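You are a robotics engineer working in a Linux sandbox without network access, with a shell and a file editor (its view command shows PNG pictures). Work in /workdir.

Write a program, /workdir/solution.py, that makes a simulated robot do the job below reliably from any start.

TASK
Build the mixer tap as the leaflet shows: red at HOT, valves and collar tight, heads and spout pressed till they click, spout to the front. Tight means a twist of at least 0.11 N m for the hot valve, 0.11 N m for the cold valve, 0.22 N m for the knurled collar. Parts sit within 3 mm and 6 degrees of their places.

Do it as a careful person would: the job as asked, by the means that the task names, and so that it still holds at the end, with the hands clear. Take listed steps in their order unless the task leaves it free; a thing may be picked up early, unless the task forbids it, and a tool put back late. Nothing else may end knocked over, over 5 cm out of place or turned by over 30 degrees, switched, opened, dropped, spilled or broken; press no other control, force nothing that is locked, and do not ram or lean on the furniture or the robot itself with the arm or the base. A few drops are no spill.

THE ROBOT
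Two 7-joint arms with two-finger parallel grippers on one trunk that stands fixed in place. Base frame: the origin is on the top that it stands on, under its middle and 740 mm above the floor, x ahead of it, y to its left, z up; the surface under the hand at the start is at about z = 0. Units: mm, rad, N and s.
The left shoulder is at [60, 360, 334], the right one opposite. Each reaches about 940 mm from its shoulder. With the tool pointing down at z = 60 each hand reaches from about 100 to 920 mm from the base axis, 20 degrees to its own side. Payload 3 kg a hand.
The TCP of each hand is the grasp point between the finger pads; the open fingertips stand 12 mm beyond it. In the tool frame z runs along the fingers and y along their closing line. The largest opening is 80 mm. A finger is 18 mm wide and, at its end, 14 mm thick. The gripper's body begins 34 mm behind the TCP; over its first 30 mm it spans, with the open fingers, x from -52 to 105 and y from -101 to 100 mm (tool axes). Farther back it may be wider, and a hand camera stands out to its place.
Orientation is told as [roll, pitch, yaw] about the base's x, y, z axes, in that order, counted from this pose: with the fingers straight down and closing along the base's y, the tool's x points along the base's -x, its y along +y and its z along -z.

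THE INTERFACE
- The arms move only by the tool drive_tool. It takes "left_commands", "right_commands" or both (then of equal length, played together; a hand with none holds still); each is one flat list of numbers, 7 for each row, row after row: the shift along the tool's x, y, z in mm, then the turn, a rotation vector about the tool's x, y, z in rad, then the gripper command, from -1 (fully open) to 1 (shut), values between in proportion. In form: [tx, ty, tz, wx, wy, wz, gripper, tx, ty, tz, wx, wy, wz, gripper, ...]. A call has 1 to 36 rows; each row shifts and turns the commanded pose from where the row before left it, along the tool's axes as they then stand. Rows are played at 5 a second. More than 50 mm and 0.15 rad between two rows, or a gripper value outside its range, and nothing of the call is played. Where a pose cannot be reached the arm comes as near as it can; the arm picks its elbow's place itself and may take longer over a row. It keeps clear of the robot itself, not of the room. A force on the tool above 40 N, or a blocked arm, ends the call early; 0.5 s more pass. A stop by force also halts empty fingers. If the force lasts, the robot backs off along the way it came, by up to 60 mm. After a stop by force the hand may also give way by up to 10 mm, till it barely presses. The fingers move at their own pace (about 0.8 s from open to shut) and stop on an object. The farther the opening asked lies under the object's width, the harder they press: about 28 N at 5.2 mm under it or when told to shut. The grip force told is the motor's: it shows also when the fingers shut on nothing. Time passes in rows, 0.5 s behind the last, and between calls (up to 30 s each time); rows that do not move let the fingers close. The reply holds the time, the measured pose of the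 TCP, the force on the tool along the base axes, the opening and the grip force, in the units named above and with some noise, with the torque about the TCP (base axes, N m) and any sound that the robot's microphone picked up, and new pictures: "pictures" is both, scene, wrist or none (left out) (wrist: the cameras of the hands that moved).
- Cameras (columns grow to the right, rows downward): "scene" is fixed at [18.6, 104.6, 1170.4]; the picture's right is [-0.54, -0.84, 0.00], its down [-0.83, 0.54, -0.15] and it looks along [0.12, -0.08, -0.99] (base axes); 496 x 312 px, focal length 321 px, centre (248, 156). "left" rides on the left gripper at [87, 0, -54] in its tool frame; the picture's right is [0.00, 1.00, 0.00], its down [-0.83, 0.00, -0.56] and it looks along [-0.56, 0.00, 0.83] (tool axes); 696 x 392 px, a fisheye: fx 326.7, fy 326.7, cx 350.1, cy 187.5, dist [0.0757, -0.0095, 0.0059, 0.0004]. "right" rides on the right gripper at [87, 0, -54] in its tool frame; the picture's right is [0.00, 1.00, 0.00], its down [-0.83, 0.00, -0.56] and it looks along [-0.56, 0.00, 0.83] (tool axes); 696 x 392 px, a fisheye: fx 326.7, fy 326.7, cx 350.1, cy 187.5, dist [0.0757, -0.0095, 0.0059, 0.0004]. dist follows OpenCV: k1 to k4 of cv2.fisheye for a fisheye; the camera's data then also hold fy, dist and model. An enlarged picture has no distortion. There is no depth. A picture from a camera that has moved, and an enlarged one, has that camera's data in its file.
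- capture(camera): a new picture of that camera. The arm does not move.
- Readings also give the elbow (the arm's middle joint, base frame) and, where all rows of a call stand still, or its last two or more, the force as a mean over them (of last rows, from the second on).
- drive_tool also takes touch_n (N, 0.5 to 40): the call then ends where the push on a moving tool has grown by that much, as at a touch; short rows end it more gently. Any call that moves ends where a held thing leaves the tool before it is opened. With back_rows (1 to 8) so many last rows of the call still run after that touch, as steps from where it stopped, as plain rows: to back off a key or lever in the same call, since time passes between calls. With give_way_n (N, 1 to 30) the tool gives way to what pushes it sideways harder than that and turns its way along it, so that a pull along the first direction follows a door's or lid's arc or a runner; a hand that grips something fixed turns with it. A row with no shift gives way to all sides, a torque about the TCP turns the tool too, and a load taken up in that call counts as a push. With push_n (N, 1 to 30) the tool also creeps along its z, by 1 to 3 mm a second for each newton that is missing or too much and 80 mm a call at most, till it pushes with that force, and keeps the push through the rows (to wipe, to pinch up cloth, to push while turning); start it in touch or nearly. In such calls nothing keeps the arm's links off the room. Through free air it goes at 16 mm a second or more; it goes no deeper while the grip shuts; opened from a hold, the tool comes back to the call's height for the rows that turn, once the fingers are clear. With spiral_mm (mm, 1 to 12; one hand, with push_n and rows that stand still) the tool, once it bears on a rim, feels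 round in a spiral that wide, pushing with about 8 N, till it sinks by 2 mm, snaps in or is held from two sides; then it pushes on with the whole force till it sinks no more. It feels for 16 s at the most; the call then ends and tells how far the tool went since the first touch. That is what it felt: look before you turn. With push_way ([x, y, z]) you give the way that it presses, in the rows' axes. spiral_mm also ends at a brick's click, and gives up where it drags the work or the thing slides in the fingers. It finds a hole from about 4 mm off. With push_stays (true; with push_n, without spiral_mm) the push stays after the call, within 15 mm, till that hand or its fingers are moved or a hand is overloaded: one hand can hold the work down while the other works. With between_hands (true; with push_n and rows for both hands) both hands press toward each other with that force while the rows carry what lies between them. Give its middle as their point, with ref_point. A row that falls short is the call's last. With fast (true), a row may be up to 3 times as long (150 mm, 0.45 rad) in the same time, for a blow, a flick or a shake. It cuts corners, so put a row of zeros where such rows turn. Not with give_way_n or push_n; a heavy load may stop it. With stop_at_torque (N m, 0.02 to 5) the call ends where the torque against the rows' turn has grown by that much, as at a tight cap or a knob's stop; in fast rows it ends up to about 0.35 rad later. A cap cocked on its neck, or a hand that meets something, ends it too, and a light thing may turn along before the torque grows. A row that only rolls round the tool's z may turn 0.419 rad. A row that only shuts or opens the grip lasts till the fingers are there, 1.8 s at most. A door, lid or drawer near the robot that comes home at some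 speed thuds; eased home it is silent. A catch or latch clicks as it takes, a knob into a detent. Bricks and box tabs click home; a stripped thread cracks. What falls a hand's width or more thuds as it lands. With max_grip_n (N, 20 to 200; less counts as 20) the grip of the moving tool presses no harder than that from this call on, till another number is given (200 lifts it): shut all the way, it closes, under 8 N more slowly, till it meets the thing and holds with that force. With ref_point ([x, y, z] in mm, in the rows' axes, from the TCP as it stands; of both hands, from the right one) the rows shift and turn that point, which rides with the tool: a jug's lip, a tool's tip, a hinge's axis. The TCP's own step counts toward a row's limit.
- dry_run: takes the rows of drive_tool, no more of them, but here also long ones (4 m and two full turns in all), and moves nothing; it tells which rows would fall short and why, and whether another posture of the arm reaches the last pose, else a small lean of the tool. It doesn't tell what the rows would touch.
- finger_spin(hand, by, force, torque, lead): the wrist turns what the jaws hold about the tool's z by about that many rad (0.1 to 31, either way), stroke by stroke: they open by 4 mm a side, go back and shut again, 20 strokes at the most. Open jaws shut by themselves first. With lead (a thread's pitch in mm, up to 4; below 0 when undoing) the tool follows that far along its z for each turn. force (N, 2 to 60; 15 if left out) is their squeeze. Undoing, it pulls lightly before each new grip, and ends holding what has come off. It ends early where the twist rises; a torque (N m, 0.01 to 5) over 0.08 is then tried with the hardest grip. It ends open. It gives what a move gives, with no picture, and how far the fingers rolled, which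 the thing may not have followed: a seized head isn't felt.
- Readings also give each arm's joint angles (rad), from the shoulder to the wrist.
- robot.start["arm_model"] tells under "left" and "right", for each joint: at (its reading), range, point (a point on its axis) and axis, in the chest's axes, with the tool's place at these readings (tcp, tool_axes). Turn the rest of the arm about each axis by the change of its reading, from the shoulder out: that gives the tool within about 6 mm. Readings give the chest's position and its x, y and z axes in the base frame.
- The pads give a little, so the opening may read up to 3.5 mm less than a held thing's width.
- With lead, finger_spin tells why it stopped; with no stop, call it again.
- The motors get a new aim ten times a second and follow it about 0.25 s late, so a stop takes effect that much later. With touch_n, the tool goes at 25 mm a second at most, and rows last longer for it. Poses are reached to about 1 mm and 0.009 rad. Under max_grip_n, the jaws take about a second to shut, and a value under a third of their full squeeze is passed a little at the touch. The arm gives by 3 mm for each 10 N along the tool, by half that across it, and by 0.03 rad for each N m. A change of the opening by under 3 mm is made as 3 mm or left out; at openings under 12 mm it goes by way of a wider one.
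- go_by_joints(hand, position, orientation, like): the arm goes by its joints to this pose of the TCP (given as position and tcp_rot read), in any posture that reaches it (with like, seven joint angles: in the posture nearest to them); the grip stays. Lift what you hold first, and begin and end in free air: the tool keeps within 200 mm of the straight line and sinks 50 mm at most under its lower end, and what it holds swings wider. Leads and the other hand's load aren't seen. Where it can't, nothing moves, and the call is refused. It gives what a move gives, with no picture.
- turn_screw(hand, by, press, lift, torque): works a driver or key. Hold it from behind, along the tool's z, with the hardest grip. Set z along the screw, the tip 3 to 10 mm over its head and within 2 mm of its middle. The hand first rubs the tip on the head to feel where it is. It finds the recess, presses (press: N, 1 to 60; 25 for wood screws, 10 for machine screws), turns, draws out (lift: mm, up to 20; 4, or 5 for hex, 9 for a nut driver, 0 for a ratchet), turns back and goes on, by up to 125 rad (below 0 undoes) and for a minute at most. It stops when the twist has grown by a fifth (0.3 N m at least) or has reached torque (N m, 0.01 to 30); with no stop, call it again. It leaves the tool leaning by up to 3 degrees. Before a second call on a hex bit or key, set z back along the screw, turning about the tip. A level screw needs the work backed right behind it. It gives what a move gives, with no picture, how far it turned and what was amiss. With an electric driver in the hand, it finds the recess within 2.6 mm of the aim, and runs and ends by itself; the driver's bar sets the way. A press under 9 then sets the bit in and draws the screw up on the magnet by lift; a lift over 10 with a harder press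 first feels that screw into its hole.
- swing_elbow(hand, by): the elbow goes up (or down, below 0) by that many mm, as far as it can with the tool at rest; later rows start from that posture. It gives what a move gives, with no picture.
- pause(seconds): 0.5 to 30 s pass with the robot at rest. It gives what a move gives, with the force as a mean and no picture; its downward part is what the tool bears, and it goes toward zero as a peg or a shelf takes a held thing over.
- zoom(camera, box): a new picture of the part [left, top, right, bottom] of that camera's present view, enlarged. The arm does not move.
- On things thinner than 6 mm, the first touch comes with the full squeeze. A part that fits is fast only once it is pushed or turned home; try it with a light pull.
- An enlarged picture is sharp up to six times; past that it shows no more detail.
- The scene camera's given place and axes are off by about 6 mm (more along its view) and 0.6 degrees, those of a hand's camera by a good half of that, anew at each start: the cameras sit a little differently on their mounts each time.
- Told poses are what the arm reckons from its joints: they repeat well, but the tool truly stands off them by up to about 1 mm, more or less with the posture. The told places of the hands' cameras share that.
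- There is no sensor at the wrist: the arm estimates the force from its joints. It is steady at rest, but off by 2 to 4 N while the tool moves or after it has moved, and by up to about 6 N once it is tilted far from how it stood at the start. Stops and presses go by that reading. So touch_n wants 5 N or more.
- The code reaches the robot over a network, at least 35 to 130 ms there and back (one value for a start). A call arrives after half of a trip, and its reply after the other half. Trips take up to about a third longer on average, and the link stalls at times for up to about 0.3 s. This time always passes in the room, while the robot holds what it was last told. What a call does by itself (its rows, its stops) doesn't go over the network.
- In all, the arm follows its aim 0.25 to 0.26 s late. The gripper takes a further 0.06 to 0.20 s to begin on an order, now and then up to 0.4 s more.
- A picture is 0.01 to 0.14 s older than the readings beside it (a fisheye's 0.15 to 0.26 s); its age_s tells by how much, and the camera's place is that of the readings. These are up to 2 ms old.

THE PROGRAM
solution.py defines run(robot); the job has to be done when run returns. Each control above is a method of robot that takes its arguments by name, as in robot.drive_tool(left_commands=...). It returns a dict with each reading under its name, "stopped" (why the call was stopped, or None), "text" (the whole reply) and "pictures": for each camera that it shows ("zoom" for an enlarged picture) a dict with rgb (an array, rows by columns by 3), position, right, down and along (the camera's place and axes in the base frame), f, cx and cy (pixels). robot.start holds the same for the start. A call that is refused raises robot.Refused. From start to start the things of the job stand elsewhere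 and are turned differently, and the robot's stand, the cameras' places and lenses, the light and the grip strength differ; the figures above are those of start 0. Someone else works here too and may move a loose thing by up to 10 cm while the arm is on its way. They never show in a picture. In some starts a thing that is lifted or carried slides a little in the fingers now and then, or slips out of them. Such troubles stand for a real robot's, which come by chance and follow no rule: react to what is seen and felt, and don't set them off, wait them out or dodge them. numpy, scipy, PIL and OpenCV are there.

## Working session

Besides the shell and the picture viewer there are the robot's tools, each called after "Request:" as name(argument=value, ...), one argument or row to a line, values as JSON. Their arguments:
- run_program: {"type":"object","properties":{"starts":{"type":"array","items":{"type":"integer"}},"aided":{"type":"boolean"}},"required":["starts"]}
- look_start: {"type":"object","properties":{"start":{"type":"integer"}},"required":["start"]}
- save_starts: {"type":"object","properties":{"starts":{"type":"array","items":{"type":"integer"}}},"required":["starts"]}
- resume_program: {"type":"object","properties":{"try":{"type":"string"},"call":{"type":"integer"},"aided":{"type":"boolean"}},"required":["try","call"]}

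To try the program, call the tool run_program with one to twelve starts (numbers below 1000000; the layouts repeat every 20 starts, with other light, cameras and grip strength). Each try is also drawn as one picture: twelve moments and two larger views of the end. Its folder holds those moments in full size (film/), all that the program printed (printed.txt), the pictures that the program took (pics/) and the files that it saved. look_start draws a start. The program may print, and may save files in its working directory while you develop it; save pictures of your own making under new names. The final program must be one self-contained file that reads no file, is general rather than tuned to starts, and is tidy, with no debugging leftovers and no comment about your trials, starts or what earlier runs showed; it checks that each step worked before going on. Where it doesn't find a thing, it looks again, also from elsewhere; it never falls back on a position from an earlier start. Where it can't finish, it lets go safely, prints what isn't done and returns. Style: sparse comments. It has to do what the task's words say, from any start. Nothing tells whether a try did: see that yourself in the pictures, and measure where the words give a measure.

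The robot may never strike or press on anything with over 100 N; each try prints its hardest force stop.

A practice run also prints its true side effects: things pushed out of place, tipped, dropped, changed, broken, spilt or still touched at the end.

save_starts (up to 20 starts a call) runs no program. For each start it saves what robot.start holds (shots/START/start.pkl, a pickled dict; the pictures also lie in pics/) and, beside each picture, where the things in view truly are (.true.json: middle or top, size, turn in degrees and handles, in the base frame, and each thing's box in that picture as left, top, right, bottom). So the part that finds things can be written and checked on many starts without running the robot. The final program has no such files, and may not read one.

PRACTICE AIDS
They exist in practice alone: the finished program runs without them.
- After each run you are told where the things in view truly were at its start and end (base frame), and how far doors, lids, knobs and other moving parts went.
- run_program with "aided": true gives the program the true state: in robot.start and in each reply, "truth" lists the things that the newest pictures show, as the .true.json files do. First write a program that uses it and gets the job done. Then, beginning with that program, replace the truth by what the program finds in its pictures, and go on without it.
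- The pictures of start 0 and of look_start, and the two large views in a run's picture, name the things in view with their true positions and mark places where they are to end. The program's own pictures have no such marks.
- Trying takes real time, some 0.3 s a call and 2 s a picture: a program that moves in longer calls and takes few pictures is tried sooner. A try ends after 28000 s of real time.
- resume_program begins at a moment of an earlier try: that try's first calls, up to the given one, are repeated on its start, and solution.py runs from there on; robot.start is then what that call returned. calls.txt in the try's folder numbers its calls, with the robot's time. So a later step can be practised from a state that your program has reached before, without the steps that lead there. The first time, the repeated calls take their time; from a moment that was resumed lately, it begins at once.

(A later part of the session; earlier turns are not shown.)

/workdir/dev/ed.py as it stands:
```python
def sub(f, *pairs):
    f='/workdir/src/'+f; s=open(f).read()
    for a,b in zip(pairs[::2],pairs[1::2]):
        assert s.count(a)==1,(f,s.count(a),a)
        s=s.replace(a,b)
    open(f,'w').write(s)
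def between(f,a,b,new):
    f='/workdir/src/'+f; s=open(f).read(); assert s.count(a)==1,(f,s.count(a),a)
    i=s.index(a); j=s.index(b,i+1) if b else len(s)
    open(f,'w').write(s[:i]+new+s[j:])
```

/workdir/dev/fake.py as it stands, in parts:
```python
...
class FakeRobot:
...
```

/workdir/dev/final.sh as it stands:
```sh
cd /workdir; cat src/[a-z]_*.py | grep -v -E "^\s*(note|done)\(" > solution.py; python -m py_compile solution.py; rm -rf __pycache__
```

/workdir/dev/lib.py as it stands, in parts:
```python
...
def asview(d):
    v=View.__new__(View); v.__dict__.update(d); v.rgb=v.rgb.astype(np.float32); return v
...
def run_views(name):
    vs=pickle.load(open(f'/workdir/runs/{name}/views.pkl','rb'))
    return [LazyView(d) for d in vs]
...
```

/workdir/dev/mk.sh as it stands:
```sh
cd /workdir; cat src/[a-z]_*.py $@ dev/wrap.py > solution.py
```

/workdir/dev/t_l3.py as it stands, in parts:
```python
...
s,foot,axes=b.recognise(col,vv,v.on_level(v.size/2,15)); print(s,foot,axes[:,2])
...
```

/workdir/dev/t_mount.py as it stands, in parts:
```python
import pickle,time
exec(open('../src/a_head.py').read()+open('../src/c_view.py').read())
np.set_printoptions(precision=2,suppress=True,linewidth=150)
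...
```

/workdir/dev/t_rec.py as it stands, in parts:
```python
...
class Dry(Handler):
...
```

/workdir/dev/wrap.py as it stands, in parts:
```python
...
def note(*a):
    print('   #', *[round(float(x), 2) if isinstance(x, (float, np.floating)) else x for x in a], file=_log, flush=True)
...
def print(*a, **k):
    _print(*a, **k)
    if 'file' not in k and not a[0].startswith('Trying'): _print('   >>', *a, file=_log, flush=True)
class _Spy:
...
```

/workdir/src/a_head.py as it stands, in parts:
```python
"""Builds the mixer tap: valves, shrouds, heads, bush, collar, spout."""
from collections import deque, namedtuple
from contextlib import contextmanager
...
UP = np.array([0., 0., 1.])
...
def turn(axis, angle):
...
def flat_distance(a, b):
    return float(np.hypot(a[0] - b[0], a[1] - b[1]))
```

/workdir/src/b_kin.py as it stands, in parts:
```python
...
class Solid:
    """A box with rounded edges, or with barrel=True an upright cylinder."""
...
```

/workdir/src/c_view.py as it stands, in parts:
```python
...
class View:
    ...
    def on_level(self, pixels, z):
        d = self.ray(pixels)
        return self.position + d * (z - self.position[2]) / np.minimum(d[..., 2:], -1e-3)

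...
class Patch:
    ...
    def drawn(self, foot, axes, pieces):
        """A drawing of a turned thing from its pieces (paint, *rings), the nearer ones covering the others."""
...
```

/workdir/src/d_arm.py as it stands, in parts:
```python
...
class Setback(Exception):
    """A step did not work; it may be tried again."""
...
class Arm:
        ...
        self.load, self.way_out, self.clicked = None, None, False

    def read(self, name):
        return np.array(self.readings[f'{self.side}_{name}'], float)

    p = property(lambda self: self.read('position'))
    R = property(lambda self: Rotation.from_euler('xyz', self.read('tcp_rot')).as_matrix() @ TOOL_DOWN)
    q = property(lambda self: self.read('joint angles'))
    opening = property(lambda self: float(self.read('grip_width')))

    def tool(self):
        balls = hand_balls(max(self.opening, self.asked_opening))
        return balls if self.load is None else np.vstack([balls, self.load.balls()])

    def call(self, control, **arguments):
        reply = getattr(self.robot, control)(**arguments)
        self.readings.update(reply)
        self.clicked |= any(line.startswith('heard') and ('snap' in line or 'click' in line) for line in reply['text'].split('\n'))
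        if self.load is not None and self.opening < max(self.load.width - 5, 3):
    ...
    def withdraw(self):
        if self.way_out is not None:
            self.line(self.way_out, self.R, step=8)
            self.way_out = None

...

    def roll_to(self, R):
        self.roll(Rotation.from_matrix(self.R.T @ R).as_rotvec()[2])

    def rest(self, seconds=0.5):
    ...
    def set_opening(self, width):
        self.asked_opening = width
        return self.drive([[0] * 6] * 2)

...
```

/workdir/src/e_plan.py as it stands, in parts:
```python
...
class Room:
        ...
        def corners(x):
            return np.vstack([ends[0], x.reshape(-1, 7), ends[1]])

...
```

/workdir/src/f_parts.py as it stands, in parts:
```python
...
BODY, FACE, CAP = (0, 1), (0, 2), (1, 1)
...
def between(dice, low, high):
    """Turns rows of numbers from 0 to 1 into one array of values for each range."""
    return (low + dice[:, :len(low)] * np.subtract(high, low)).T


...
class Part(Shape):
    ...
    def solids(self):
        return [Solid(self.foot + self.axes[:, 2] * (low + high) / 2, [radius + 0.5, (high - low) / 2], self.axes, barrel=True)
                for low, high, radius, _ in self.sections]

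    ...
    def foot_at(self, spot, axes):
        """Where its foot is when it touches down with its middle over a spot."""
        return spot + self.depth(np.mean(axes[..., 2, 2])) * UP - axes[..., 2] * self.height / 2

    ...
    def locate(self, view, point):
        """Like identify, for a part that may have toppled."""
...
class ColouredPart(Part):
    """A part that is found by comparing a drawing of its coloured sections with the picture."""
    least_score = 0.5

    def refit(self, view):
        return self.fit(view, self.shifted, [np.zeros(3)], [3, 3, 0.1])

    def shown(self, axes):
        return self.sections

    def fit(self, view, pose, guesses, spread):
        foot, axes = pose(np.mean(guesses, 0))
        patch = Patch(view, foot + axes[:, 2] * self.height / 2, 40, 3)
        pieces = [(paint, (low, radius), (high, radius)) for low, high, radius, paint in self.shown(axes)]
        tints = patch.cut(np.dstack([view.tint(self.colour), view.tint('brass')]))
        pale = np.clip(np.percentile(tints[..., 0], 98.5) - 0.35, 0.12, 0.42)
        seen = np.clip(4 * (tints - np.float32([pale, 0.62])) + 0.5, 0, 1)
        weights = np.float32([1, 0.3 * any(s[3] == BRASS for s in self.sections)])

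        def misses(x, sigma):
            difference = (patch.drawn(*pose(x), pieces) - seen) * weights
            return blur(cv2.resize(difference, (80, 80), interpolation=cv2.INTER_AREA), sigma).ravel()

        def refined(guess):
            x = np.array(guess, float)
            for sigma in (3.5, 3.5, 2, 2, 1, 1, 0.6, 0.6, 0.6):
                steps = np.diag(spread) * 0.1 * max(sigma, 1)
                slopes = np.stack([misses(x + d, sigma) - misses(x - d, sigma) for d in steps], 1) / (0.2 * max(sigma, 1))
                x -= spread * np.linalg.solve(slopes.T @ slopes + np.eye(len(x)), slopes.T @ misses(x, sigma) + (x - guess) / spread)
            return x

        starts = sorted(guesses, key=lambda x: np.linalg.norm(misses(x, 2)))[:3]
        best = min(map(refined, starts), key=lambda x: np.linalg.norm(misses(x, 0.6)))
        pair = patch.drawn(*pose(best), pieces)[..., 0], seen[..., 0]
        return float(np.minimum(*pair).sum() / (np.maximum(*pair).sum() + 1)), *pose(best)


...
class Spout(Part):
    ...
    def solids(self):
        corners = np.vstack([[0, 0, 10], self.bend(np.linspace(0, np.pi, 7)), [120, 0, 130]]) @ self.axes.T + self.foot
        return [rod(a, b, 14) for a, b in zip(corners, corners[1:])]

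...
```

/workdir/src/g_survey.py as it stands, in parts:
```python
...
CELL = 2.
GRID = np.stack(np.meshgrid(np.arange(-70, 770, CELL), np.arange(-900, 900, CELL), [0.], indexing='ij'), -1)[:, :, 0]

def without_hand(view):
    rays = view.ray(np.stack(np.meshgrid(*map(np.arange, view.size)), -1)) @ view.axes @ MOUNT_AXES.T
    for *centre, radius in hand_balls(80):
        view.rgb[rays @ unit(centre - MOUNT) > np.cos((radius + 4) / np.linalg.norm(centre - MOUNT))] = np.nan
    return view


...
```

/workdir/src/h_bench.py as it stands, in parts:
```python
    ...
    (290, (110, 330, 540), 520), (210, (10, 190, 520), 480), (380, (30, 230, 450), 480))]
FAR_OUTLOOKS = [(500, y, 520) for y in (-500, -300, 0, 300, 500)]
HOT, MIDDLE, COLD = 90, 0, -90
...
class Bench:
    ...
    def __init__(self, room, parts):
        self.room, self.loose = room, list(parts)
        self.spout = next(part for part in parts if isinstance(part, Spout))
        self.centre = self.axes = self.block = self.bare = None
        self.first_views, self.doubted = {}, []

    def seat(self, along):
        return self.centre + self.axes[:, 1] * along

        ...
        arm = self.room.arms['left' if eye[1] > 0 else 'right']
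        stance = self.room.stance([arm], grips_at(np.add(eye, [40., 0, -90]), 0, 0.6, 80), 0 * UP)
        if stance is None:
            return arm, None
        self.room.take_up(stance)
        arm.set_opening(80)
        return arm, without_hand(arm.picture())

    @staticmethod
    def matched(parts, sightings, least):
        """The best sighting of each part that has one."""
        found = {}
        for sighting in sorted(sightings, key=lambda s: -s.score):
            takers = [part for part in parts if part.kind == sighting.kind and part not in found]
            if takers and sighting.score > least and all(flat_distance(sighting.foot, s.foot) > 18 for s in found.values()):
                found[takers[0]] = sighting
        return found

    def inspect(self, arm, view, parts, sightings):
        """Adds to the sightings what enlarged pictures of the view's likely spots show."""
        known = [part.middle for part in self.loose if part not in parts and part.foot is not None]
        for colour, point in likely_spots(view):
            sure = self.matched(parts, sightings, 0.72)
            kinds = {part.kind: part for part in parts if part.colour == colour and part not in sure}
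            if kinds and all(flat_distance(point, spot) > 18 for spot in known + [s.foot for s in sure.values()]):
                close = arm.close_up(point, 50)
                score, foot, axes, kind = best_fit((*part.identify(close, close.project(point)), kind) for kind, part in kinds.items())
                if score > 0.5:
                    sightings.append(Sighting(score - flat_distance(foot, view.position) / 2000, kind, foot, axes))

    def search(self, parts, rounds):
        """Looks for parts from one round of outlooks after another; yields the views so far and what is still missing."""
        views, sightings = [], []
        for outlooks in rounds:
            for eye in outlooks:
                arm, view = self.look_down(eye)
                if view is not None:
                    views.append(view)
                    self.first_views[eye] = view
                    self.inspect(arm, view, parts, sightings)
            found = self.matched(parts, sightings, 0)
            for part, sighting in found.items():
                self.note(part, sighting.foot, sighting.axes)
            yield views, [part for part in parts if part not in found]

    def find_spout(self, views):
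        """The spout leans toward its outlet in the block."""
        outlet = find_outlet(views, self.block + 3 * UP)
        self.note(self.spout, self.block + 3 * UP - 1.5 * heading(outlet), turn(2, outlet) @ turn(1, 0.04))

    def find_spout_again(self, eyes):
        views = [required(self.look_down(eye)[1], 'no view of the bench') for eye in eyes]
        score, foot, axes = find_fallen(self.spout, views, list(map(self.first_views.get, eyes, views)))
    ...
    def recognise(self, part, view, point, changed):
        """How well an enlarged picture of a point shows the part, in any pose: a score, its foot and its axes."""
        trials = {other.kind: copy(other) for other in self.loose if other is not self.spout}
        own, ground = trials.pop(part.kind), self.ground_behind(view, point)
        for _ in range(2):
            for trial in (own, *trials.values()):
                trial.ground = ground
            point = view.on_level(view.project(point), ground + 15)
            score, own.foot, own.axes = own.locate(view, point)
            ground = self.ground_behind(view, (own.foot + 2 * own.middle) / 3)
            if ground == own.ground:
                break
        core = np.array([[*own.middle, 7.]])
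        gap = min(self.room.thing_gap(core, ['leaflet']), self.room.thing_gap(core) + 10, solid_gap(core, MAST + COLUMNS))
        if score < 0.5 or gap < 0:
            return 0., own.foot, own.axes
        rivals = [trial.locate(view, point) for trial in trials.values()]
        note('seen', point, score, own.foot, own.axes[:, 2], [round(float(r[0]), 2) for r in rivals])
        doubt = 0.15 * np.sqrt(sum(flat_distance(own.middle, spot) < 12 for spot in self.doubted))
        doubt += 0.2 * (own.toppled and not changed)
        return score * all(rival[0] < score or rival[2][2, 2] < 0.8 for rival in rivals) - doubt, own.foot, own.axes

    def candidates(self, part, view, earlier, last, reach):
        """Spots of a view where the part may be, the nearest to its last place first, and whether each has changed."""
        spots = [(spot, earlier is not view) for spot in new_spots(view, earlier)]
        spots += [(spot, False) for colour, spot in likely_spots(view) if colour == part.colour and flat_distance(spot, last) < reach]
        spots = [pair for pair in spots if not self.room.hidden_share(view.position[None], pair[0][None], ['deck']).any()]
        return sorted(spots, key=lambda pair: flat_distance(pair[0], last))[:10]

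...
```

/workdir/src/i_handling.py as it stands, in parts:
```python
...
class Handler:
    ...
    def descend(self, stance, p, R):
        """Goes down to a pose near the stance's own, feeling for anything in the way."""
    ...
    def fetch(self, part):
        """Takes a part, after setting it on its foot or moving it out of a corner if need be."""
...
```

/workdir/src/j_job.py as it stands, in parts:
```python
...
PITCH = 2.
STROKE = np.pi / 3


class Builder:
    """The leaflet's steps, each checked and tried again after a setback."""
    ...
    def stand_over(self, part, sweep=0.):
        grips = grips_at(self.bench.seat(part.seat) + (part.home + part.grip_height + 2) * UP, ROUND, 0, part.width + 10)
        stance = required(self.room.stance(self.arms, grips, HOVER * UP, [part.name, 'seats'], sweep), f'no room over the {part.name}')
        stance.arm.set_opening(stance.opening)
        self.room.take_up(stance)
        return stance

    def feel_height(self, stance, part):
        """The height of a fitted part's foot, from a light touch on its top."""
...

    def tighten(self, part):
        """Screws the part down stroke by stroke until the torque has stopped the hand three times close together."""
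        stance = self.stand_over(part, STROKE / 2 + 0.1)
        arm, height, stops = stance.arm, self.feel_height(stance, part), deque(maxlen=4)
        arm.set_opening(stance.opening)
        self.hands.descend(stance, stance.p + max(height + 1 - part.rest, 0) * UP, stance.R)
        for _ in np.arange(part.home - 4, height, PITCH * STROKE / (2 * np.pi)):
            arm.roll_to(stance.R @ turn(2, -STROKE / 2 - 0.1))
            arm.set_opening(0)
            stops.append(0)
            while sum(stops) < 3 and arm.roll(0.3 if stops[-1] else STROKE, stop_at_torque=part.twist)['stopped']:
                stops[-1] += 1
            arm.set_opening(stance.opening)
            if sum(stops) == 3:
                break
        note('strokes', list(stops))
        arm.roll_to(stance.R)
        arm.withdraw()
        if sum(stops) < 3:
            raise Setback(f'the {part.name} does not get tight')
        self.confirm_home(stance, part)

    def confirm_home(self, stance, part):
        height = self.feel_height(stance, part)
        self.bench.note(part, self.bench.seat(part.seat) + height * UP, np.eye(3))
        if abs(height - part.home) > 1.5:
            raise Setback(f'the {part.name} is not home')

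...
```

View /workdir/tmp/a.png

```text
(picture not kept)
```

```bash
cd /workdir && cat > solution.py <<'E'
import numpy as np
def run(robot):
    def roll(a, g=1, **k): return robot.drive_tool(right_commands=[0,0,0,0,0,a,g]+[0,0,0,0,0,0,g]*2, **k)
    def torque(): return round(float(np.mean([robot.pause(seconds=0.5)['right_torque'][2] for _ in range(8)])), 2)
    def yaw():
        t = robot.capture(camera='right')['truth']; t = t['things'] if isinstance(t, dict) else t
        return [x['yaw'] for x in t if 'collar' in x['name']][0]
    print('free', torque(), torque(), yaw())
    roll(0); print('shut', torque(), yaw())
    out = []
    for i in range(14):
        r = roll(0.006); out.append((r['right_tcp_rot'][2], torque(), yaw()))
    print('on', out)
    roll(0, -0.3); print('free', torque(), yaw()); roll(0); out = []
    for i in range(24):
        r = roll(-0.006 if i < 6 else -0.02); out.append((r['right_tcp_rot'][2], torque(), yaw()))
    print('back', out)
    roll(0, -0.3); print('free', torque(), yaw()); roll(0); out = []
    for i in range(26):
        r = roll(0.02); out.append((r['right_tcp_rot'][2], torque(), yaw()))
    print('on again', out)
    roll(0, -0.3); print('free', torque(), yaw())
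E
```

```text
(no output)
```

Request:
resume_program(
  try="052_start81",
  call=769,
  aided=true,
)

```text
start 81: the program ran to its end; ended at 1866 s after 699 calls; force stops 0; side effects: none; picture: runs/053_start81/film.png
truly, at the start (base frame, mm): valve shroud middle [223.0, 540.0, 22.0], turned -171.0 degrees; valve shroud middle [175.0, 674.0, 22.0], turned 5.0 degrees; spout bush middle [394.0, 243.0, 13.0], turned -30.0 degrees; hot valve middle [299.0, 621.0, 11.0], turned 109.0 degrees; hot tap head middle [369.0, -164.0, 16.0], turned -91.0 degrees; cold valve middle [315.0, 463.0, 33.0], turned -90.0 degrees; cold tap head middle [143.0, -167.0, 16.0], turned 18.0 degrees; knurled collar middle [95.0, 51.0, 10.0], turned -73.0 degrees; swan neck spout middle [317.0, -50.0, 115.0], turned -90.0 degrees; leaflet middle [588.0, 275.0, 133.0], turned -93.0 degrees
truly, at the end (base frame, mm): valve shroud middle [276.0, 109.0, 104.0], turned -50.0 degrees; valve shroud middle [275.0, 290.0, 104.0], turned -103.0 degrees; spout bush middle [276.0, 200.0, 103.0], turned -81.0 degrees; hot valve middle [275.0, 290.0, 113.0], turned -87.0 degrees; hot tap head middle [275.0, 290.0, 143.0], turned 15.0 degrees; cold valve middle [275.0, 110.0, 113.0], turned -157.0 degrees; cold tap head middle [275.0, 110.0, 143.0], turned -116.0 degrees; knurled collar middle [275.0, 200.0, 109.0], turned -27.0 degrees; swan neck spout middle [317.0, -50.0, 115.0], turned -90.0 degrees; leaflet middle [588.0, 275.0, 133.0], turned -93.0 degrees
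free 0.05 0.06 -18.0
shut 0.11 -18.0
on [(2.199, 0.27, -18.0), (2.196, 0.21, -18.0), (2.191, 0.35, -18.0), (2.185, 0.23, -18.0), (2.176, 0.29, -19.0), (2.17, 0.29, -19.0), (2.163, 0.28, -19.0), (2.159, 0.36, -19.0), (2.154, 0.27, -20.0), (2.147, 0.35, -20.0), (2.14, 0.25, -21.0), (2.135, 0.3, -21.0), (2.129, 0.37, -21.0), (2.124, 0.33, -21.0)]
free 0.11 -21.0
back [(2.122, 0.37, -21.0), (2.128, 0.19, -21.0), (2.131, 0.23, -21.0), (2.135, 0.21, -21.0), (2.142, 0.02, -21.0), (2.147, 0.11, -21.0), (2.158, 0.11, -20.0), (2.178, -0.08, -19.0), (2.197, 0.05, -18.0), (2.217, -0.01, -17.0), (2.237, -0.05, -16.0), (2.257, -0.01, -15.0), (2.281, 0.06, -14.0), (2.3, -0.07, -13.0), (2.323, -0.04, -11.0), (2.349, 0.02, -10.0), (2.368, -0.01, -8.0), (2.389, 0.04, -7.0), (2.407, -0.01, -6.0), (2.429, 0.04, -5.0), (2.447, -0.02, -4.0), (2.469, -0.04, -3.0), (2.487, -0.09, -2.0), (2.51, -0.08, 0.0)]
free -0.07 0.0
on again [(2.494, -0.07, -1.0), (2.472, 0.08, -3.0), (2.454, 0.03, -4.0), (2.433, 0.04, -5.0), (2.41, -0.06, -6.0), (2.393, -0.12, -7.0), (2.373, -0.09, -8.0), (2.353, 0.11, -9.0), (2.332, 0.02, -10.0), (2.313, 0.06, -12.0), (2.299, -0.0, -12.0), (2.281, 0.23, -13.0), (2.258, 0.04, -14.0), (2.245, 0.11, -15.0), (2.224, 0.29, -16.0), (2.199, 0.26, -17.0), (2.185, 0.29, -18.0), (2.166, 0.24, -19.0), (2.146, 0.21, -20.0), (2.128, 0.28, -21.0), (2.108, 0.23, -22.0), (2.089, 0.34, -23.0), (2.072, 0.38, -24.0), (2.051, 0.31, -25.0), (2.028, 0.43, -26.0), (2.009, 0.38, -27.0)]
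free 0.04 -27.0
```

```bash
cd /workdir && sh dev/final.sh; cmp solution.py data/final_v1.py && echo final restored
```

```text
final restored
```

```bash
cd /workdir && grep -B1 "# strokes" runs/052_start81/log.txt | cut -c1-100; cat > dev/twist.py <<'E'
import numpy as np
def run(robot):
    def roll(a, g=1, **k): return robot.drive_tool(**{SIDE + '_commands': [0,0,0,0,0,a,g]+[0,0,0,0,0,0,g]*2}, **k)
    def torque(): return round(float(np.mean([robot.pause(seconds=0.5)[SIDE + '_torque'][2] for _ in range(12)])), 2)
    def yaw():
        t = robot.capture(camera=SIDE)['truth']; t = t['things'] if isinstance(t, dict) else t
        return [int(x['yaw']) for x in t if NAME in x['name']][0]
    for s in (0.5, 4): print(s, np.std([robot.pause(seconds=s)[SIDE + '_torque'][2] for _ in range(20)]).round(3))
    for steps in PLAN:
        print('free', torque(), yaw()); roll(0); print('shut', torque(), yaw()); out = []
        for a in steps:
            r = roll(a); out.append(f"{np.degrees(r[SIDE + '_tcp_rot'][2]):.0f}/{yaw()}:{torque()} w{r[SIDE + '_grip_width']}" + ''.join(l for l in r['text'].split('\n') if l.startswith('heard')))
        print(*out, sep=', '); roll(0, -0.3)
    print('free', torque(), yaw())
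E
(cat dev/twist.py; echo "SIDE, NAME, PLAN = 'right', 'collar', [[0.07]*26]") > solution.py
```

```text
269 set_opening<tighten drive r  340.1 [275.2, 110.1, 117.5] [0.0, 0.003, -2.796] F [-2.1, 0.9, 1.4]
   # strokes [0, 0, 0, 3]
--
413 set_opening<tighten drive r  587.8 [274.5, 290.0, 117.0] [0.001, 0.003, 3.135] F [-1.1, -0.3, 0.
   # strokes [0, 0, 1, 2]
--
769 set_opening<tighten drive r  1176.3 [274.8, 199.3, 119.2] [0.001, 0.0, 2.199] F [-1.7, 2.2, 3.0]
   # strokes [0, 0, 0, 3]
```

Request:
resume_program(
  try="052_start81",
  call=769,
  aided=true,
)

```text
start 81: the program ran to its end; ended at 1700 s after 445 calls; force stops 0; side effects: mx knob hot is still touched; picture: runs/054_start81/film.png
truly, at the start (base frame, mm): valve shroud middle [223.0, 540.0, 22.0], turned -171.0 degrees; valve shroud middle [175.0, 674.0, 22.0], turned 5.0 degrees; spout bush middle [394.0, 243.0, 13.0], turned -30.0 degrees; hot valve middle [299.0, 621.0, 11.0], turned 109.0 degrees; hot tap head middle [369.0, -164.0, 16.0], turned -91.0 degrees; cold valve middle [315.0, 463.0, 33.0], turned -90.0 degrees; cold tap head middle [143.0, -167.0, 16.0], turned 18.0 degrees; knurled collar middle [95.0, 51.0, 10.0], turned -73.0 degrees; swan neck spout middle [317.0, -50.0, 115.0], turned -90.0 degrees; leaflet middle [588.0, 275.0, 133.0], turned -93.0 degrees
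truly, at the end (base frame, mm): valve shroud middle [276.0, 109.0, 104.0], turned -50.0 degrees; valve shroud middle [275.0, 290.0, 104.0], turned -103.0 degrees; spout bush middle [276.0, 200.0, 103.0], turned -78.0 degrees; hot tap head middle [275.0, 290.0, 143.0], turned 15.0 degrees; cold tap head middle [275.0, 110.0, 143.0], turned -116.0 degrees; knurled collar middle [275.0, 200.0, 109.0], turned -22.0 degrees; swan neck spout middle [317.0, -50.0, 115.0], turned -90.0 degrees; leaflet middle [588.0, 275.0, 133.0], turned -93.0 degrees
0.5 0.007
4 0.009
free 0.08 -18
shut 0.18 -18
123/-18:0.3 w41.2, 119/-20:0.24 w41.6, 115/-22:0.17 w42.0, 110/-22:0.17 w42.4, 107/-22:-0.03 w42.4, 102/-23:0.14 w42.8, 98/-23:-0.14 w42.4, 94/-22:-0.12 w42.0, 90/-22:-0.17 w41.2, 87/-21:0.25 w40.8, 83/-21:0.31 w41.2, 79/-23:0.31 w41.6, 75/-24:0.16 w42.4, 71/-24:0.06 w42.4, 66/-24:-0.0 w42.8, 62/-24:0.01 w42.4, 58/-24:-0.21 w42.4, 54/-23:-0.39 w41.6, 51/-21:0.2 w40.8, 47/-22:0.29 w41.2, 43/-23:0.23 w41.6, 39/-24:0.29 w42.4, 34/-24:0.19 w42.4, 30/-24:0.02 w42.8, 26/-24:-0.02 w42.4, 22/-24:0.04 w42.4
free 0.02 -22
```

```bash
cd /workdir && sh dev/final.sh
```

```text
(no output)
```

```bash
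cd /workdir; grep -h " finge " runs/0*/log.txt | sed 's/ q \[[^]]*\]//; s/\[[^]]*\] \[[^]]*\] F \[[^]]*\]//' | cut -c1-330 | grep -i -v "no stop" | tail -5; grep -l " finge " runs/0*/log.txt | tail -1
cat > dev/twist.py <<'E'
import numpy as np
def run(robot):
    def roll(a, g=1, n=1, **k): return robot.drive_tool(**{SIDE + '_commands': [0,0,0,0,0,a/n,g]*n}, **k)
    def yaw():
        t = robot.capture(camera=SIDE)['truth']; t = t['things'] if isinstance(t, dict) else t
        return [int(x['yaw']) for x in t if NAME in x['name']][0]
    def tell(r): return f"{np.degrees(r[SIDE + '_tcp_rot'][2]):.1f}/{yaw()}:{r[SIDE + '_torque'][2]} w{r[SIDE + '_grip_width']}" + '!' * bool(r['stopped']) + ''.join(l for l in r['text'].split('\n') if l.startswith('heard'))
    script(robot, roll, tell)
E
(cat dev/twist.py; cat <<'E'
SIDE, NAME = 'right', 'collar'
def script(robot, roll, tell):
    print('shut', tell(roll(0, n=2)), robot.pause(seconds=0.5)['right_finger_force'])
    print('back', tell(roll(-0.3, n=10)))
    for limit in (0.15, 0.25, 0.35, 0.45, 0.6, 0.8):
        out = [tell(roll(0.08, n=4))]
        out.append(tell(roll(0.7, n=36, stop_at_torque=limit)))
        out += [robot.pause(seconds=s)['right_torque'][2] for s in (0.5, 1, 4)]
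        r = robot.pause(seconds=0.5); out.append(tell(r))
        out.append(tell(roll(r['right_tcp_rot'][2] - 2.5, n=20)))
        print(limit, *out, sep=', ')
E
) > solution.py
```

```text
212  finge r {'by': 8, 'force': 20, 'lead': 2, 'torque': 0.5} 253.5  Tz 0.02 w 33.0 fingers rolled: 7.994 strokes: 4
213  finge r {'by': 8, 'force': 20, 'lead': 2, 'torque': 0.5} 298.8  Tz -0.14 w 33.8 fingers rolled: 6.44 strokes: 4 stopped: the twist at the wrist rose to the torque asked for
262  finge l {'by': 8, 'force': 20, 'lead': 2, 'torque': 0.5} 395.3  Tz -0.01 w 37.7 fingers rolled: 7.994 strokes: 4
263  finge l {'by': 8, 'force': 20, 'lead': 2, 'torque': 0.5} 425.0  Tz 0.04 w 37.7 fingers rolled: 7.994 strokes: 4
264  finge l {'by': 8, 'force': 20, 'lead': 2, 'torque': 0.5} 453.6  Tz 0.06 w 36.9 fingers rolled: 4.259 strokes: 4 stopped: the twist at the wrist rose to the torque asked for
runs/019_start17/log.txt
```

Request:
resume_program(
  try="052_start81",
  call=769,
  aided=true,
)

```text
start 81: the program ran to its end; ended at 1287 s after 71 calls; force stops 0; side effects: mx collar is still touched; picture: runs/055_start81/film.png
truly, at the start (base frame, mm): valve shroud middle [223.0, 540.0, 22.0], turned -171.0 degrees; valve shroud middle [175.0, 674.0, 22.0], turned 5.0 degrees; spout bush middle [394.0, 243.0, 13.0], turned -30.0 degrees; hot valve middle [299.0, 621.0, 11.0], turned 109.0 degrees; hot tap head middle [369.0, -164.0, 16.0], turned -91.0 degrees; cold valve middle [315.0, 463.0, 33.0], turned -90.0 degrees; cold tap head middle [143.0, -167.0, 16.0], turned 18.0 degrees; knurled collar middle [95.0, 51.0, 10.0], turned -73.0 degrees; swan neck spout middle [317.0, -50.0, 115.0], turned -90.0 degrees; leaflet middle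 [588.0, 275.0, 133.0], turned -93.0 degrees
truly, at the end (base frame, mm): valve shroud middle [276.0, 109.0, 104.0], turned -50.0 degrees; valve shroud middle [275.0, 290.0, 104.0], turned -103.0 degrees; spout bush middle [275.0, 200.0, 103.0], turned -73.0 degrees; hot tap head middle [275.0, 290.0, 143.0], turned 15.0 degrees; cold tap head middle [275.0, 110.0, 143.0], turned -116.0 degrees; knurled collar middle [275.0, 200.0, 109.0], turned -2.0 degrees; swan neck spout middle [317.0, -50.0, 115.0], turned -90.0 degrees; leaflet middle [588.0, 275.0, 133.0], turned -93.0 degrees
shut 126.1/-18:0.17 w40.8 32.9
back 143.0/-2:-0.03 w40.8
0.15, 138.5/-6:0.07 w40.8, 133.4/-11:-0.07 w40.8!, -0.29, -0.15, -0.03, 133.6/-11:-0.15 w40.8, 143.4/-1:0.0 w40.8
0.25, 138.9/-6:-0.11 w40.8, 135.3/-9:0.11 w40.8!, 0.09, -0.1, 0.07, 135.3/-9:0.1 w40.8, 143.1/-1:-0.09 w40.8
0.35, 138.7/-6:0.0 w40.8, 130.6/-13:-0.08 w40.8!, -0.2, -0.1, 0.12, 131.2/-13:-0.19 w40.8, 143.0/-1:-0.01 w40.8
0.45, 138.5/-6:-0.01 w40.8, 130.3/-13:0.22 w40.8!, -0.08, -0.06, 0.25, 130.4/-13:-0.03 w40.8, 143.2/-1:0.0 w40.8
0.6, 138.7/-6:0.01 w40.8, 129.6/-14:0.01 w40.8!, 0.19, -0.09, 0.03, 129.7/-14:0.26 w40.8, 143.2/-1:0.0 w40.8
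0.8, 138.9/-5:0.04 w40.8, 126.1/-17:0.0 w40.8!, -0.18, 0.22, 0.18, 126.6/-17:-0.04 w40.8, 143.0/-2:-0.06 w40.8
```

```bash
cd /workdir && sh dev/final.sh
```

```text
(no output)
```

```bash
cd /workdir && (cat dev/twist.py; cat <<'E'
SIDE, NAME = 'right', 'collar'
def script(robot, roll, tell):
    now = lambda: robot.pause(seconds=0.5)
    mean = lambda: round(float(np.mean([now()['right_torque'][2] for _ in range(20)])), 2)
    def reset():
        y = int(tell(now()).split('/')[1].split(':')[0])
        roll(0, -0.3, 2); roll(now()['right_tcp_rot'][2] - np.radians(144.3 + y), -0.3, 5); roll(0, n=2)
        return tell(roll(now()['right_tcp_rot'][2] - 2.5, n=20))
    for n in (5, 12, 36):
        out = [reset()]
        for a in (0.3, 0.1, 0.1, 0.1, 0.1):
            r = roll(a, n=max(1, round(n * a / 0.5))); out.append(tell(r) + f' m{mean()}')
            if r['right_grip_width'] > 41.7: break
        print('rows', n, *out, tell(roll(0, -0.3, 2)), sep=', ')
    for n in (5, 36):
        print('one go', n, reset(), tell(roll(0.62, n=n)), mean(), tell(roll(0, -0.3, 2)), sep=', ')
    for t in (0.22, 0.35, 0.6, 1.0):
        a = reset(); r = robot.finger_spin(hand='right', by=0.7, force=28, torque=t, lead=2)
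        print('spin', t, a, tell(r), [l for l in r['text'].split('\n') if l.startswith(('stop', 'finger'))][-2:])
E
) > solution.py
```

```text
(no output)
```

Request:
resume_program(
  try="052_start81",
  call=769,
  aided=true,
)

```text
start 81: the program ran to its end; ended at 1618 s after 363 calls; force stops 0; side effects: none; picture: runs/056_start81/film.png
truly, at the start (base frame, mm): valve shroud middle [223.0, 540.0, 22.0], turned -171.0 degrees; valve shroud middle [175.0, 674.0, 22.0], turned 5.0 degrees; spout bush middle [394.0, 243.0, 13.0], turned -30.0 degrees; hot valve middle [299.0, 621.0, 11.0], turned 109.0 degrees; hot tap head middle [369.0, -164.0, 16.0], turned -91.0 degrees; cold valve middle [315.0, 463.0, 33.0], turned -90.0 degrees; cold tap head middle [143.0, -167.0, 16.0], turned 18.0 degrees; knurled collar middle [95.0, 51.0, 10.0], turned -73.0 degrees; swan neck spout middle [317.0, -50.0, 115.0], turned -90.0 degrees; leaflet middle [588.0, 275.0, 133.0], turned -93.0 degrees
truly, at the end (base frame, mm): valve shroud middle [275.0, 290.0, 104.0], turned -103.0 degrees; spout bush middle [275.0, 200.0, 103.0], turned -74.0 degrees; hot tap head middle [275.0, 290.0, 143.0], turned 15.0 degrees; cold valve middle [275.0, 110.0, 113.0], turned -157.0 degrees; cold tap head middle [275.0, 110.0, 143.0], turned -116.0 degrees; knurled collar middle [275.0, 200.0, 109.0], turned -20.0 degrees; swan neck spout middle [317.0, -50.0, 115.0], turned -90.0 degrees; leaflet middle [588.0, 275.0, 133.0], turned -93.0 degrees
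rows, 5, 143.2/-2:0.01 w40.8, 127.2/-16:0.83 w40.8 m0.26, 121.9/-19:0.65 w41.2 m0.19, 115.9/-21:0.78 w42.0 m0.32, 114.6/-22:0.12 w52.0
rows, 12, 142.6/-19:-0.32 w42.8, 126.2/-19:0.0 w40.8 m-0.23, 121.5/-19:0.83 w41.2 m0.29, 115.6/-21:0.64 w42.0 m0.3, 114.5/-22:-0.03 w52.0
rows, 36, 142.7/-19:-0.29 w42.8, 126.2/-19:0.15 w40.8 m-0.03, 121.7/-19:0.8 w41.2 m0.45, 115.9/-22:0.55 w41.6 m0.15, 109.9/-23:0.43 w42.4 m0.06, 109.2/-23:-0.03 w52.4
one go, 5, 142.6/-21:-0.44 w42.8, 108.5/-21:0.32 w42.4, 0.2, 107.8/-21:0.07 w52.8
one go, 36, 142.2/-19:-0.5 w42.8, 108.1/-20:0.6 w42.4, 0.22, 107.4/-20:0.08 w52.8
spin 0.22 143.3/-3:-0.07 w40.8 133.9/-11:0.09 w62.0! ['fingers rolled: 0.14', 'stopped: the twist at the wrist rose to the torque asked for']
spin 0.35 143.3/-1:0.0 w40.8 129.5/-15:0.11 w62.0! ['fingers rolled: 0.157', 'stopped: the twist at the wrist rose to the torque asked for']
spin 0.6 142.9/-2:-0.01 w40.8 127.3/-17:-0.1 w62.0! ['fingers rolled: 0.157', 'stopped: the twist at the wrist rose to the torque asked for']
spin 1.0 143.2/-1:0.11 w40.8 103.2/-20:-0.02 w62.4 ['fingers rolled: 0.698']
```

```bash
cd /workdir && sh dev/final.sh
```

```text
(no output)
```

```bash
cd /workdir/dev && python - <<'E'
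from ed import *
between('j_job.py', "    def tighten(self, part):", "    def confirm_home(", '''    @staticmethod
    def stroke(stance, part):
        """Turns the part by one stroke and, once it bears, on in short steps until the fingers ride up its corners.

        Gives the twist that it withstood then, or 0 if it still turns.
        """
        arm, twists = stance.arm, []
        arm.roll(arm.angle_to(stance.R) - SWEEP)
        arm.set_opening(0)
        flats = arm.opening
        bears = arm.roll(STROKE, stop_at_torque=part.twist + 0.3)['stopped']
        slips = False
        while bears and not slips and arm.angle_to(stance.R) > -SWEEP:
            flats = min(flats, arm.opening)
            arm.roll(0.1)
            twists.append(arm.twist)
            slips = arm.opening > flats + 1
        arm.set_opening(stance.opening)
        note('twists', np.array(twists) - arm.twist, slips) if twists else 0
        return max(twists) - arm.twist if slips else 0.

    def tighten(self, part):
        stance = self.stand_over(part, SWEEP)
        arm, height, twist = stance.arm, self.feel_height(stance, part), 0.
        arm.set_opening(stance.opening)
        self.hands.descend(stance, stance.p + max(height + 1 - part.rest, 0) * UP, stance.R)
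        while twist < MARGIN * part.twist and height > part.home - 4:
            twist = self.stroke(stance, part)
            height -= PITCH * STROKE / (2 * np.pi)
        arm.roll(arm.angle_to(stance.R))
        arm.withdraw()
        if twist < MARGIN * part.twist:
            raise Setback(f'the {part.name} does not get tight')
        self.confirm_home(stance, part)
        print(f'The {part.name} is tight at {twist:.2f} N m.')

''')
sub('j_job.py', "STROKE = np.pi / 3\n", "STROKE = np.pi / 3\nSWEEP = STROKE / 2 + 0.1\nMARGIN = 1.5\n")
sub('d_arm.py', """    def roll_to(self, R):
        self.roll(Rotation.from_matrix(self.R.T @ R).as_rotvec()[2])
""", """    def angle_to(self, R):
        return Rotation.from_matrix(self.R.T @ R).as_rotvec()[2]
""", """    opening = property(lambda self: float(self.read('grip_width')))
""", """    opening = property(lambda self: float(self.read('grip_width')))
    twist = property(lambda self: self.read('torque')[2])
""")
sub('a_head.py', "from collections import deque, namedtuple", "from collections import namedtuple")

sub('f_parts.py', '''    least_score = 0.5

    def refit(self, view):''', '''    least_score, lookalikes = 0.5, ()

    def refit(self, view):''', """        weights = np.float32([1, 0.3 * any(""", """        for other in self.lookalikes:
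            if other.foot is not None and flat_distance(other.foot, foot) < 120:
                seen *= 1 - patch.drawn(other.foot, other.axes, [(CAP, (0, other.width / 2 + 3), (other.height + 2, other.width / 2 + 3))])
        weights = np.float32([1, 0.3 * any(""")
sub('h_bench.py', """        self.first_views, self.doubted = {}, []
""", """        self.first_views, self.doubted = {}, []
        for valve in (part for part in parts if isinstance(part, Valve)):
            valve.lookalikes = [part for part in parts if part.kind == (Head, valve.colour)]
""")
between('h_bench.py', "        rivals = [trial.locate(", "    def candidates(", """        for rival in rivals.values():
            rival_score, rival.foot, rival.axes = rival.locate(view, point)
            if rival_score > score and rival.stands and flat_distance(rival.middle, own.middle) < (rival.width + own.width) / 2 - 4:
                return 0., own.foot, own.axes
        note('seen', point, score, own.foot, own.axes[:, 2], changed)
        doubts = sum(flat_distance(own.middle, spot) < 12 for spot in self.doubted)
        return score - 0.15 * np.sqrt(doubts) - 0.2 * (own.toppled and not changed), own.foot, own.axes

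""")
sub('h_bench.py', "trials = {other.kind", "rivals = {other.kind", "own, ground = trials.pop(", "own, ground = rivals.pop(", """            for trial in (own, *trials.values()):
                trial.ground = ground
""", """            for each in (own, *rivals.values()):
                each.ground = ground
""")
E
grep -n "deque\|roll_to" ../src/*.py; sed -i "s/not a\[0\].startswith('Trying')/not a[0].startswith(('Trying', 'The '))/" wrap.py; cat t_l3.py | head -30; cat fake.py | head -40; sed -n 52,96p ../src/g_survey.py | grep -n "GRID"; ls ../runs/052_start69/*.pkl ../runs/052_start71/*.pkl
```

```text
from t_rec import *
room,b,parts=setup(0); H=Dry(room,b)
f=sorted(glob.glob('../runs/047_start60/state_7*.pkl'))[0]; st=pickle.load(open(f,'rb'))
print(room.solids['leaflet'][0].centre, st['solids']['leaflet'][0][0])
room.solids['leaflet']=[Solid(*s) for s in st['solids']['leaflet']]
for part in parts[:7]: b.note(part,b.seat(part.seat)+part.home*UP,np.eye(3))
b.loose=parts[7:]; col=parts[7]; del room.solids[col.name]
v=[v for v in run_views('047_start60') if v.call==711][0]; vv=asview(dict(v.__dict__,rgb=v.rgb))
s,foot,axes=b.recognise(col,vv,v.on_level(v.size/2,15)); print(s,foot,axes[:,2])
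for rep in range(3):
    b.note(col,foot,axes); H.log=[]; t=time.time(); print(room.thing_gap(np.array([[*col.middle,0]]),[col.name]))
    try: H.fetch(col)
    except Setback as e: H.log.append('FAIL')
    print(*H.log,time.time()-t)
from lib import *
class FakeRobot:
    Refused=RuntimeError
    def __init__(s,i): s.start=pickle.load(open(f'/workdir/shots/{i}/start.pkl','rb'))
def world(i):
    robot=FakeRobot(i); rd=dict(robot.start); arms={s:Arm(robot,s,rd) for s in OTHER}
    for s in OTHER: rd[s+'_joint angles']=PARKED[0]
    room=Room(arms); V,Z,T=survey_data(i)
    T0=json.load(open(f'/workdir/shots/{i}/pics/000_scene.true.json'))['things']
    lf=[x for x in T0 if x['name']=='leaflet'][0]; la=np.radians(lf['yaw']+90); le=at_height(lf['centre'],0)-96.5*heading(la)
    sp=[x for x in T if 'swan' in x['name']][0]['centre']; tap=np.array([sp[0]-42,sp[1]+250,0.])
    parts=[Valve('hot valve',HOT,'red'),Valve('cold valve',COLD,'blue'),Shroud('shroud 1',HOT),Shroud('shroud 2',COLD),Head('hot tap head',HOT,'red'),Head('cold tap head',COLD,'blue'),Bush('spout bush',0),Collar('knurled collar',0),Spout('spout',0)]
    b=Bench(room,parts); b.set_fittings((tap,0.),(tap+[40,290,0],0.),(tap+[103,-250,0],0.),(le,la))
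    sh=[x for x in T if x['name']=='valve shroud']
    for p in parts[:-1]:
        x=sh.pop() if isinstance(p,Shroud) else [x for x in T if x['name']==p.name][0]
        if x['tilt']>45:
            fits=[p.identify(v,v.project(np.array(x['centre']))) for v in Z if v.thing['name']==p.name]
            _,f,a=max(fits,key=lambda f:f[0]); b.note(p,at_height(x['centre'],11.3)-29*a[:,2],a)
        else: b.note(p,at_height(x['centre'],x['foot_top_z'][0]),np.eye(3))
    b.note(parts[-1],tap+[103,-250,3],turn(2,np.pi))
    return room,b,parts
17:    behind = abs(GRID[..., 0] - tap[0] - 240) < 150
../runs/052_start69/state_114.pkl
../runs/052_start69/state_167.pkl
../runs/052_start69/state_94.pkl
../runs/052_start69/views.pkl
../runs/052_start71/state_150.pkl
../runs/052_start71/state_307.pkl
../runs/052_start71/state_481.pkl
../runs/052_start71/state_507.pkl
../runs/052_start71/state_542.pkl
../runs/052_start71/state_574.pkl
../runs/052_start71/views.pkl
```

```bash
cd /workdir/dev && sed -n '/^def find_tap/,/^def peaks/p' ../src/g_survey.py | grep -v '^$' | cut -c1-150 | head -24; cat > t_l4.py <<'E'
from t_rec import *
def load(f):
    st=pickle.load(open(f,'rb')); robot=FakeRobot(0); B=Builder(robot); room,b=B.room,B.bench
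    for s in OTHER: room.arms[s].readings[s+'_joint angles']=PARKED[0]
    room.solids={k:[Solid(*s) for s in v] for k,v in st['solids'].items()}
    b.centre,b.axes,b.block=st['bench']; bare=np.kron(st['bare'],np.ones((20,20),bool)); b.bare=np.zeros(GRID.shape[:2],bool); n=min(len(bare),len(GRID)); b.bare[:n]=bare[:n,:GRID.shape[1]]
    P={p.name:p for p in b.loose}
    for n,p in P.items(): p.foot,p.axes=st['parts'][n]
    b.loose=[P[n] for n in st['loose']]
    return room,b,P
def dry(room,b,p,foot,axes):
    H=Dry(room,b); b.note(p,foot,axes); H.log=[]; t=time.time(); room.failed=[]
    try: H.fetch(p)
    except Setback as e: H.log.append('FAIL')
    print(*H.log,round(time.time()-t))
if __name__=='__main__':
    room,b,P=load('../runs/052_start69/state_167.pkl'); p=P['cold valve']; room.solids.pop(p.name,None)
    for v in run_views('052_start69'):
        if v.call in (175,183,205,209,412):
            vv=asview(dict(v.__dict__,rgb=v.rgb)); r=b.recognise(p,vv,v.on_level(v.size/2,15),True); print(v.call,r[0],r[1]+29*r[2][:,2],r[2][:,2])
            if v.call==175: best=r
    dry(room,b,p,*best[1:])
    room,b,P=load('../runs/052_start71/state_574.pkl'); p=P['hot head']
    for x,a in ((793,1.57),(793,0),(760,1.57),(720,0.7)):
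        axes=turn(2,a)@turn(1,np.pi/2); dry(room,b,p,p.foot_at(np.array([x,-248,0.]),axes),axes)
E
python t_l4.py 2>&1 | tail -12 | cut -c1-200
```

```text
def find_tap(views):
    """The deck's middle and its turn; its own y axis runs from COLD to HOT."""
    def label(colour):
        return agreed(views, lambda v: blur(np.clip(3 * v.tint(colour) - 0.8, 0, 1), 1.), DECK_TOP, 1)
    rim = [(0.25, u, v, du, dv) for s in (1, -1) for u, v, du, dv in ((58 * s, 0, 7, 160), (0, 150 * s, 10, 65))]
    around = [(-0.25, u, v, du, dv) for s in (1, -1) for u, v, du, dv in ((72 * s, 0, 7, 160), (0, 170 * s, 10, 65))]
    layers = [(label('red'), [(1, -49, 90, 10, 25)]), (label('blue'), [(1, -49, -90, 10, 25)]),
              (agreed(views, greyness, DECK_TOP, 1), rim + around)]
    _, _, angle = best_place(layers, ROUND)
    return best_place(layers, angle + np.radians(np.arange(-4, 4.1)))
def find_leaflet(views, tap):
    """The middle and the turn of the leaflet's lower edge."""
    boxes = [(1, 12, 0, 12, 205), (-0.8, -12, 0, 12, 205), (-0.1, 12, 235, 12, 20), (-0.1, 12, -235, 12, 20)]
    behind = abs(GRID[..., 0] - tap[0] - 240) < 150
    return best_place([(agreed(views, greyness, 0), boxes)], np.radians(np.arange(-40, 41, 1.5)), behind)
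def find_holder(views, half, top, allowed):
    """An orange wooden holder with a steel bracket at either end."""
    u, v = half
    wood = [(1, 0, 0, u, v)] + [(-0.25, *box) for s in (1, -1) for box in ((s * (u + 8), 0, 6, v), (0, s * (v + 8), u, 6))]
    brackets = [(weight, x, s * (v + 10), dx, 8) for s in (1, -1) for weight, x, dx in ((0.3, 0, 10), (-0.15, 20, 7), (-0.15, -20, 7))]
    layers = [(agreed(views, lambda view: np.maximum(-greyness(view), 0), top, 1), wood),
              (np.maximum(-agreed(views, lambda view: -greyness(view), 3, 1), 0), brackets)]
    return best_place(layers, ROUND[:24], allowed)
def find_outlet(views, stem):
175 0.6780704259872437 [ 181.63 -190.07   11.3 ] [-0.94 -0.34  0.  ]
183 0.6729180216789246 [ 181.36 -188.47   11.3 ] [-0.94 -0.33  0.  ]
205 0.0 [ 173.61 -215.91   11.3 ] [-0.14 -0.99  0.  ]
209 0.0 [ 181.02 -107.13   33.  ] [0. 0. 1.]
412 0.0 [ 202.82 -184.17   11.3 ] [ 0.76 -0.65  0.  ]
l-0.9>-0.2(302,-224) take 2
r-1.5>-0.4(540,-399) r-0.3>-0.2(470,-454) take 1
r-1.2>-0.3(557,-368) r-0.1>-0.2(568,-335) r-0.4>-0.2(543,-413) take 3
r-0.7>-1.9(516,-353) r-0.2>-0.2(522,-415) take 2
r-0.2>-1.7(533,-312) r-0.0>-0.3(538,-425) take 2
```

```bash
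cd /workdir/dev && python - <<'E'
from ed import *
sub('g_survey.py', "np.arange(-70, 770, CELL)", "np.arange(-70, 830, CELL)")
sub('h_bench.py', "FAR_OUTLOOKS = [(500, y, 520) for y in (-500, -300, 0, 300, 500)]", "FAR_OUTLOOKS = [(x, y, 520) for x in (500, 620) for y in (-500, -300, 0, 300, 500)]")
E
python - <<'E' 2>&1 | tail -5 | cut -c1-250
from t_l4 import *
room,b,P=load('../runs/052_start71/state_574.pkl'); p=P['hot head']
for v in run_views('052_start71'):
    if v.call in (597,668,694):
        vv=without_hand(asview(dict(v.__dict__,rgb=v.rgb))); print(v.call,p.foot,[s[:2].astype(int).tolist() for s,_ in b.candidates(p,vv,vv,p.foot,np.inf)])
E
cd .. && sh dev/mk.sh && python -c "import ast;ast.parse(open('solution.py').read())"
```

```text
597 [ 589.15 -262.31  242.4 ] [[612, -132], [724, -364], [724, -118], [666, -488], [742, -482], [626, -536], [334, -116], [334, -68], [372, -528], [274, -44]]
668 [ 589.15 -262.31  242.4 ] [[724, -370], [734, -510], [372, -536], [510, -694], [182, -436], [624, -708], [436, -694], [370, -696], [246, -710], [182, -710]]
694 [ 589.15 -262.31  242.4 ] [[336, -98], [336, 10], [242, -44], [238, 46], [532, 242]]
```

```bash
cd /workdir/dev && python - <<'E' 2>&1 | tail -8 | cut -c1-250
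from t_l4 import *
room,b,P=load('../runs/052_start71/state_150.pkl'); n=0
for v in run_views('052_start71'):
    if v.dist is None and 'find_again' in v.who and flat_distance(v.on_level(v.size/2,15),[740,-510])<30 and n<4:
        vv=asview(dict(v.__dict__,rgb=v.rgb)); n+=1
        print(v.call,[(k,round(float(b.recognise(P[k],vv,v.on_level(v.size/2,15),False)[0]),2)) for k in ('cold head','cold valve','collar','bush','cold shroud')])
E
cd .. && sh dev/mk.sh
```

```text
609 [('cold head', 0.0), ('cold valve', 0.0), ('collar', 0.0), ('bush', 0.0), ('cold shroud', 0.0)]
672 [('cold head', 0.0), ('cold valve', 0.0), ('collar', 0.0), ('bush', 0.0), ('cold shroud', 0.0)]
```

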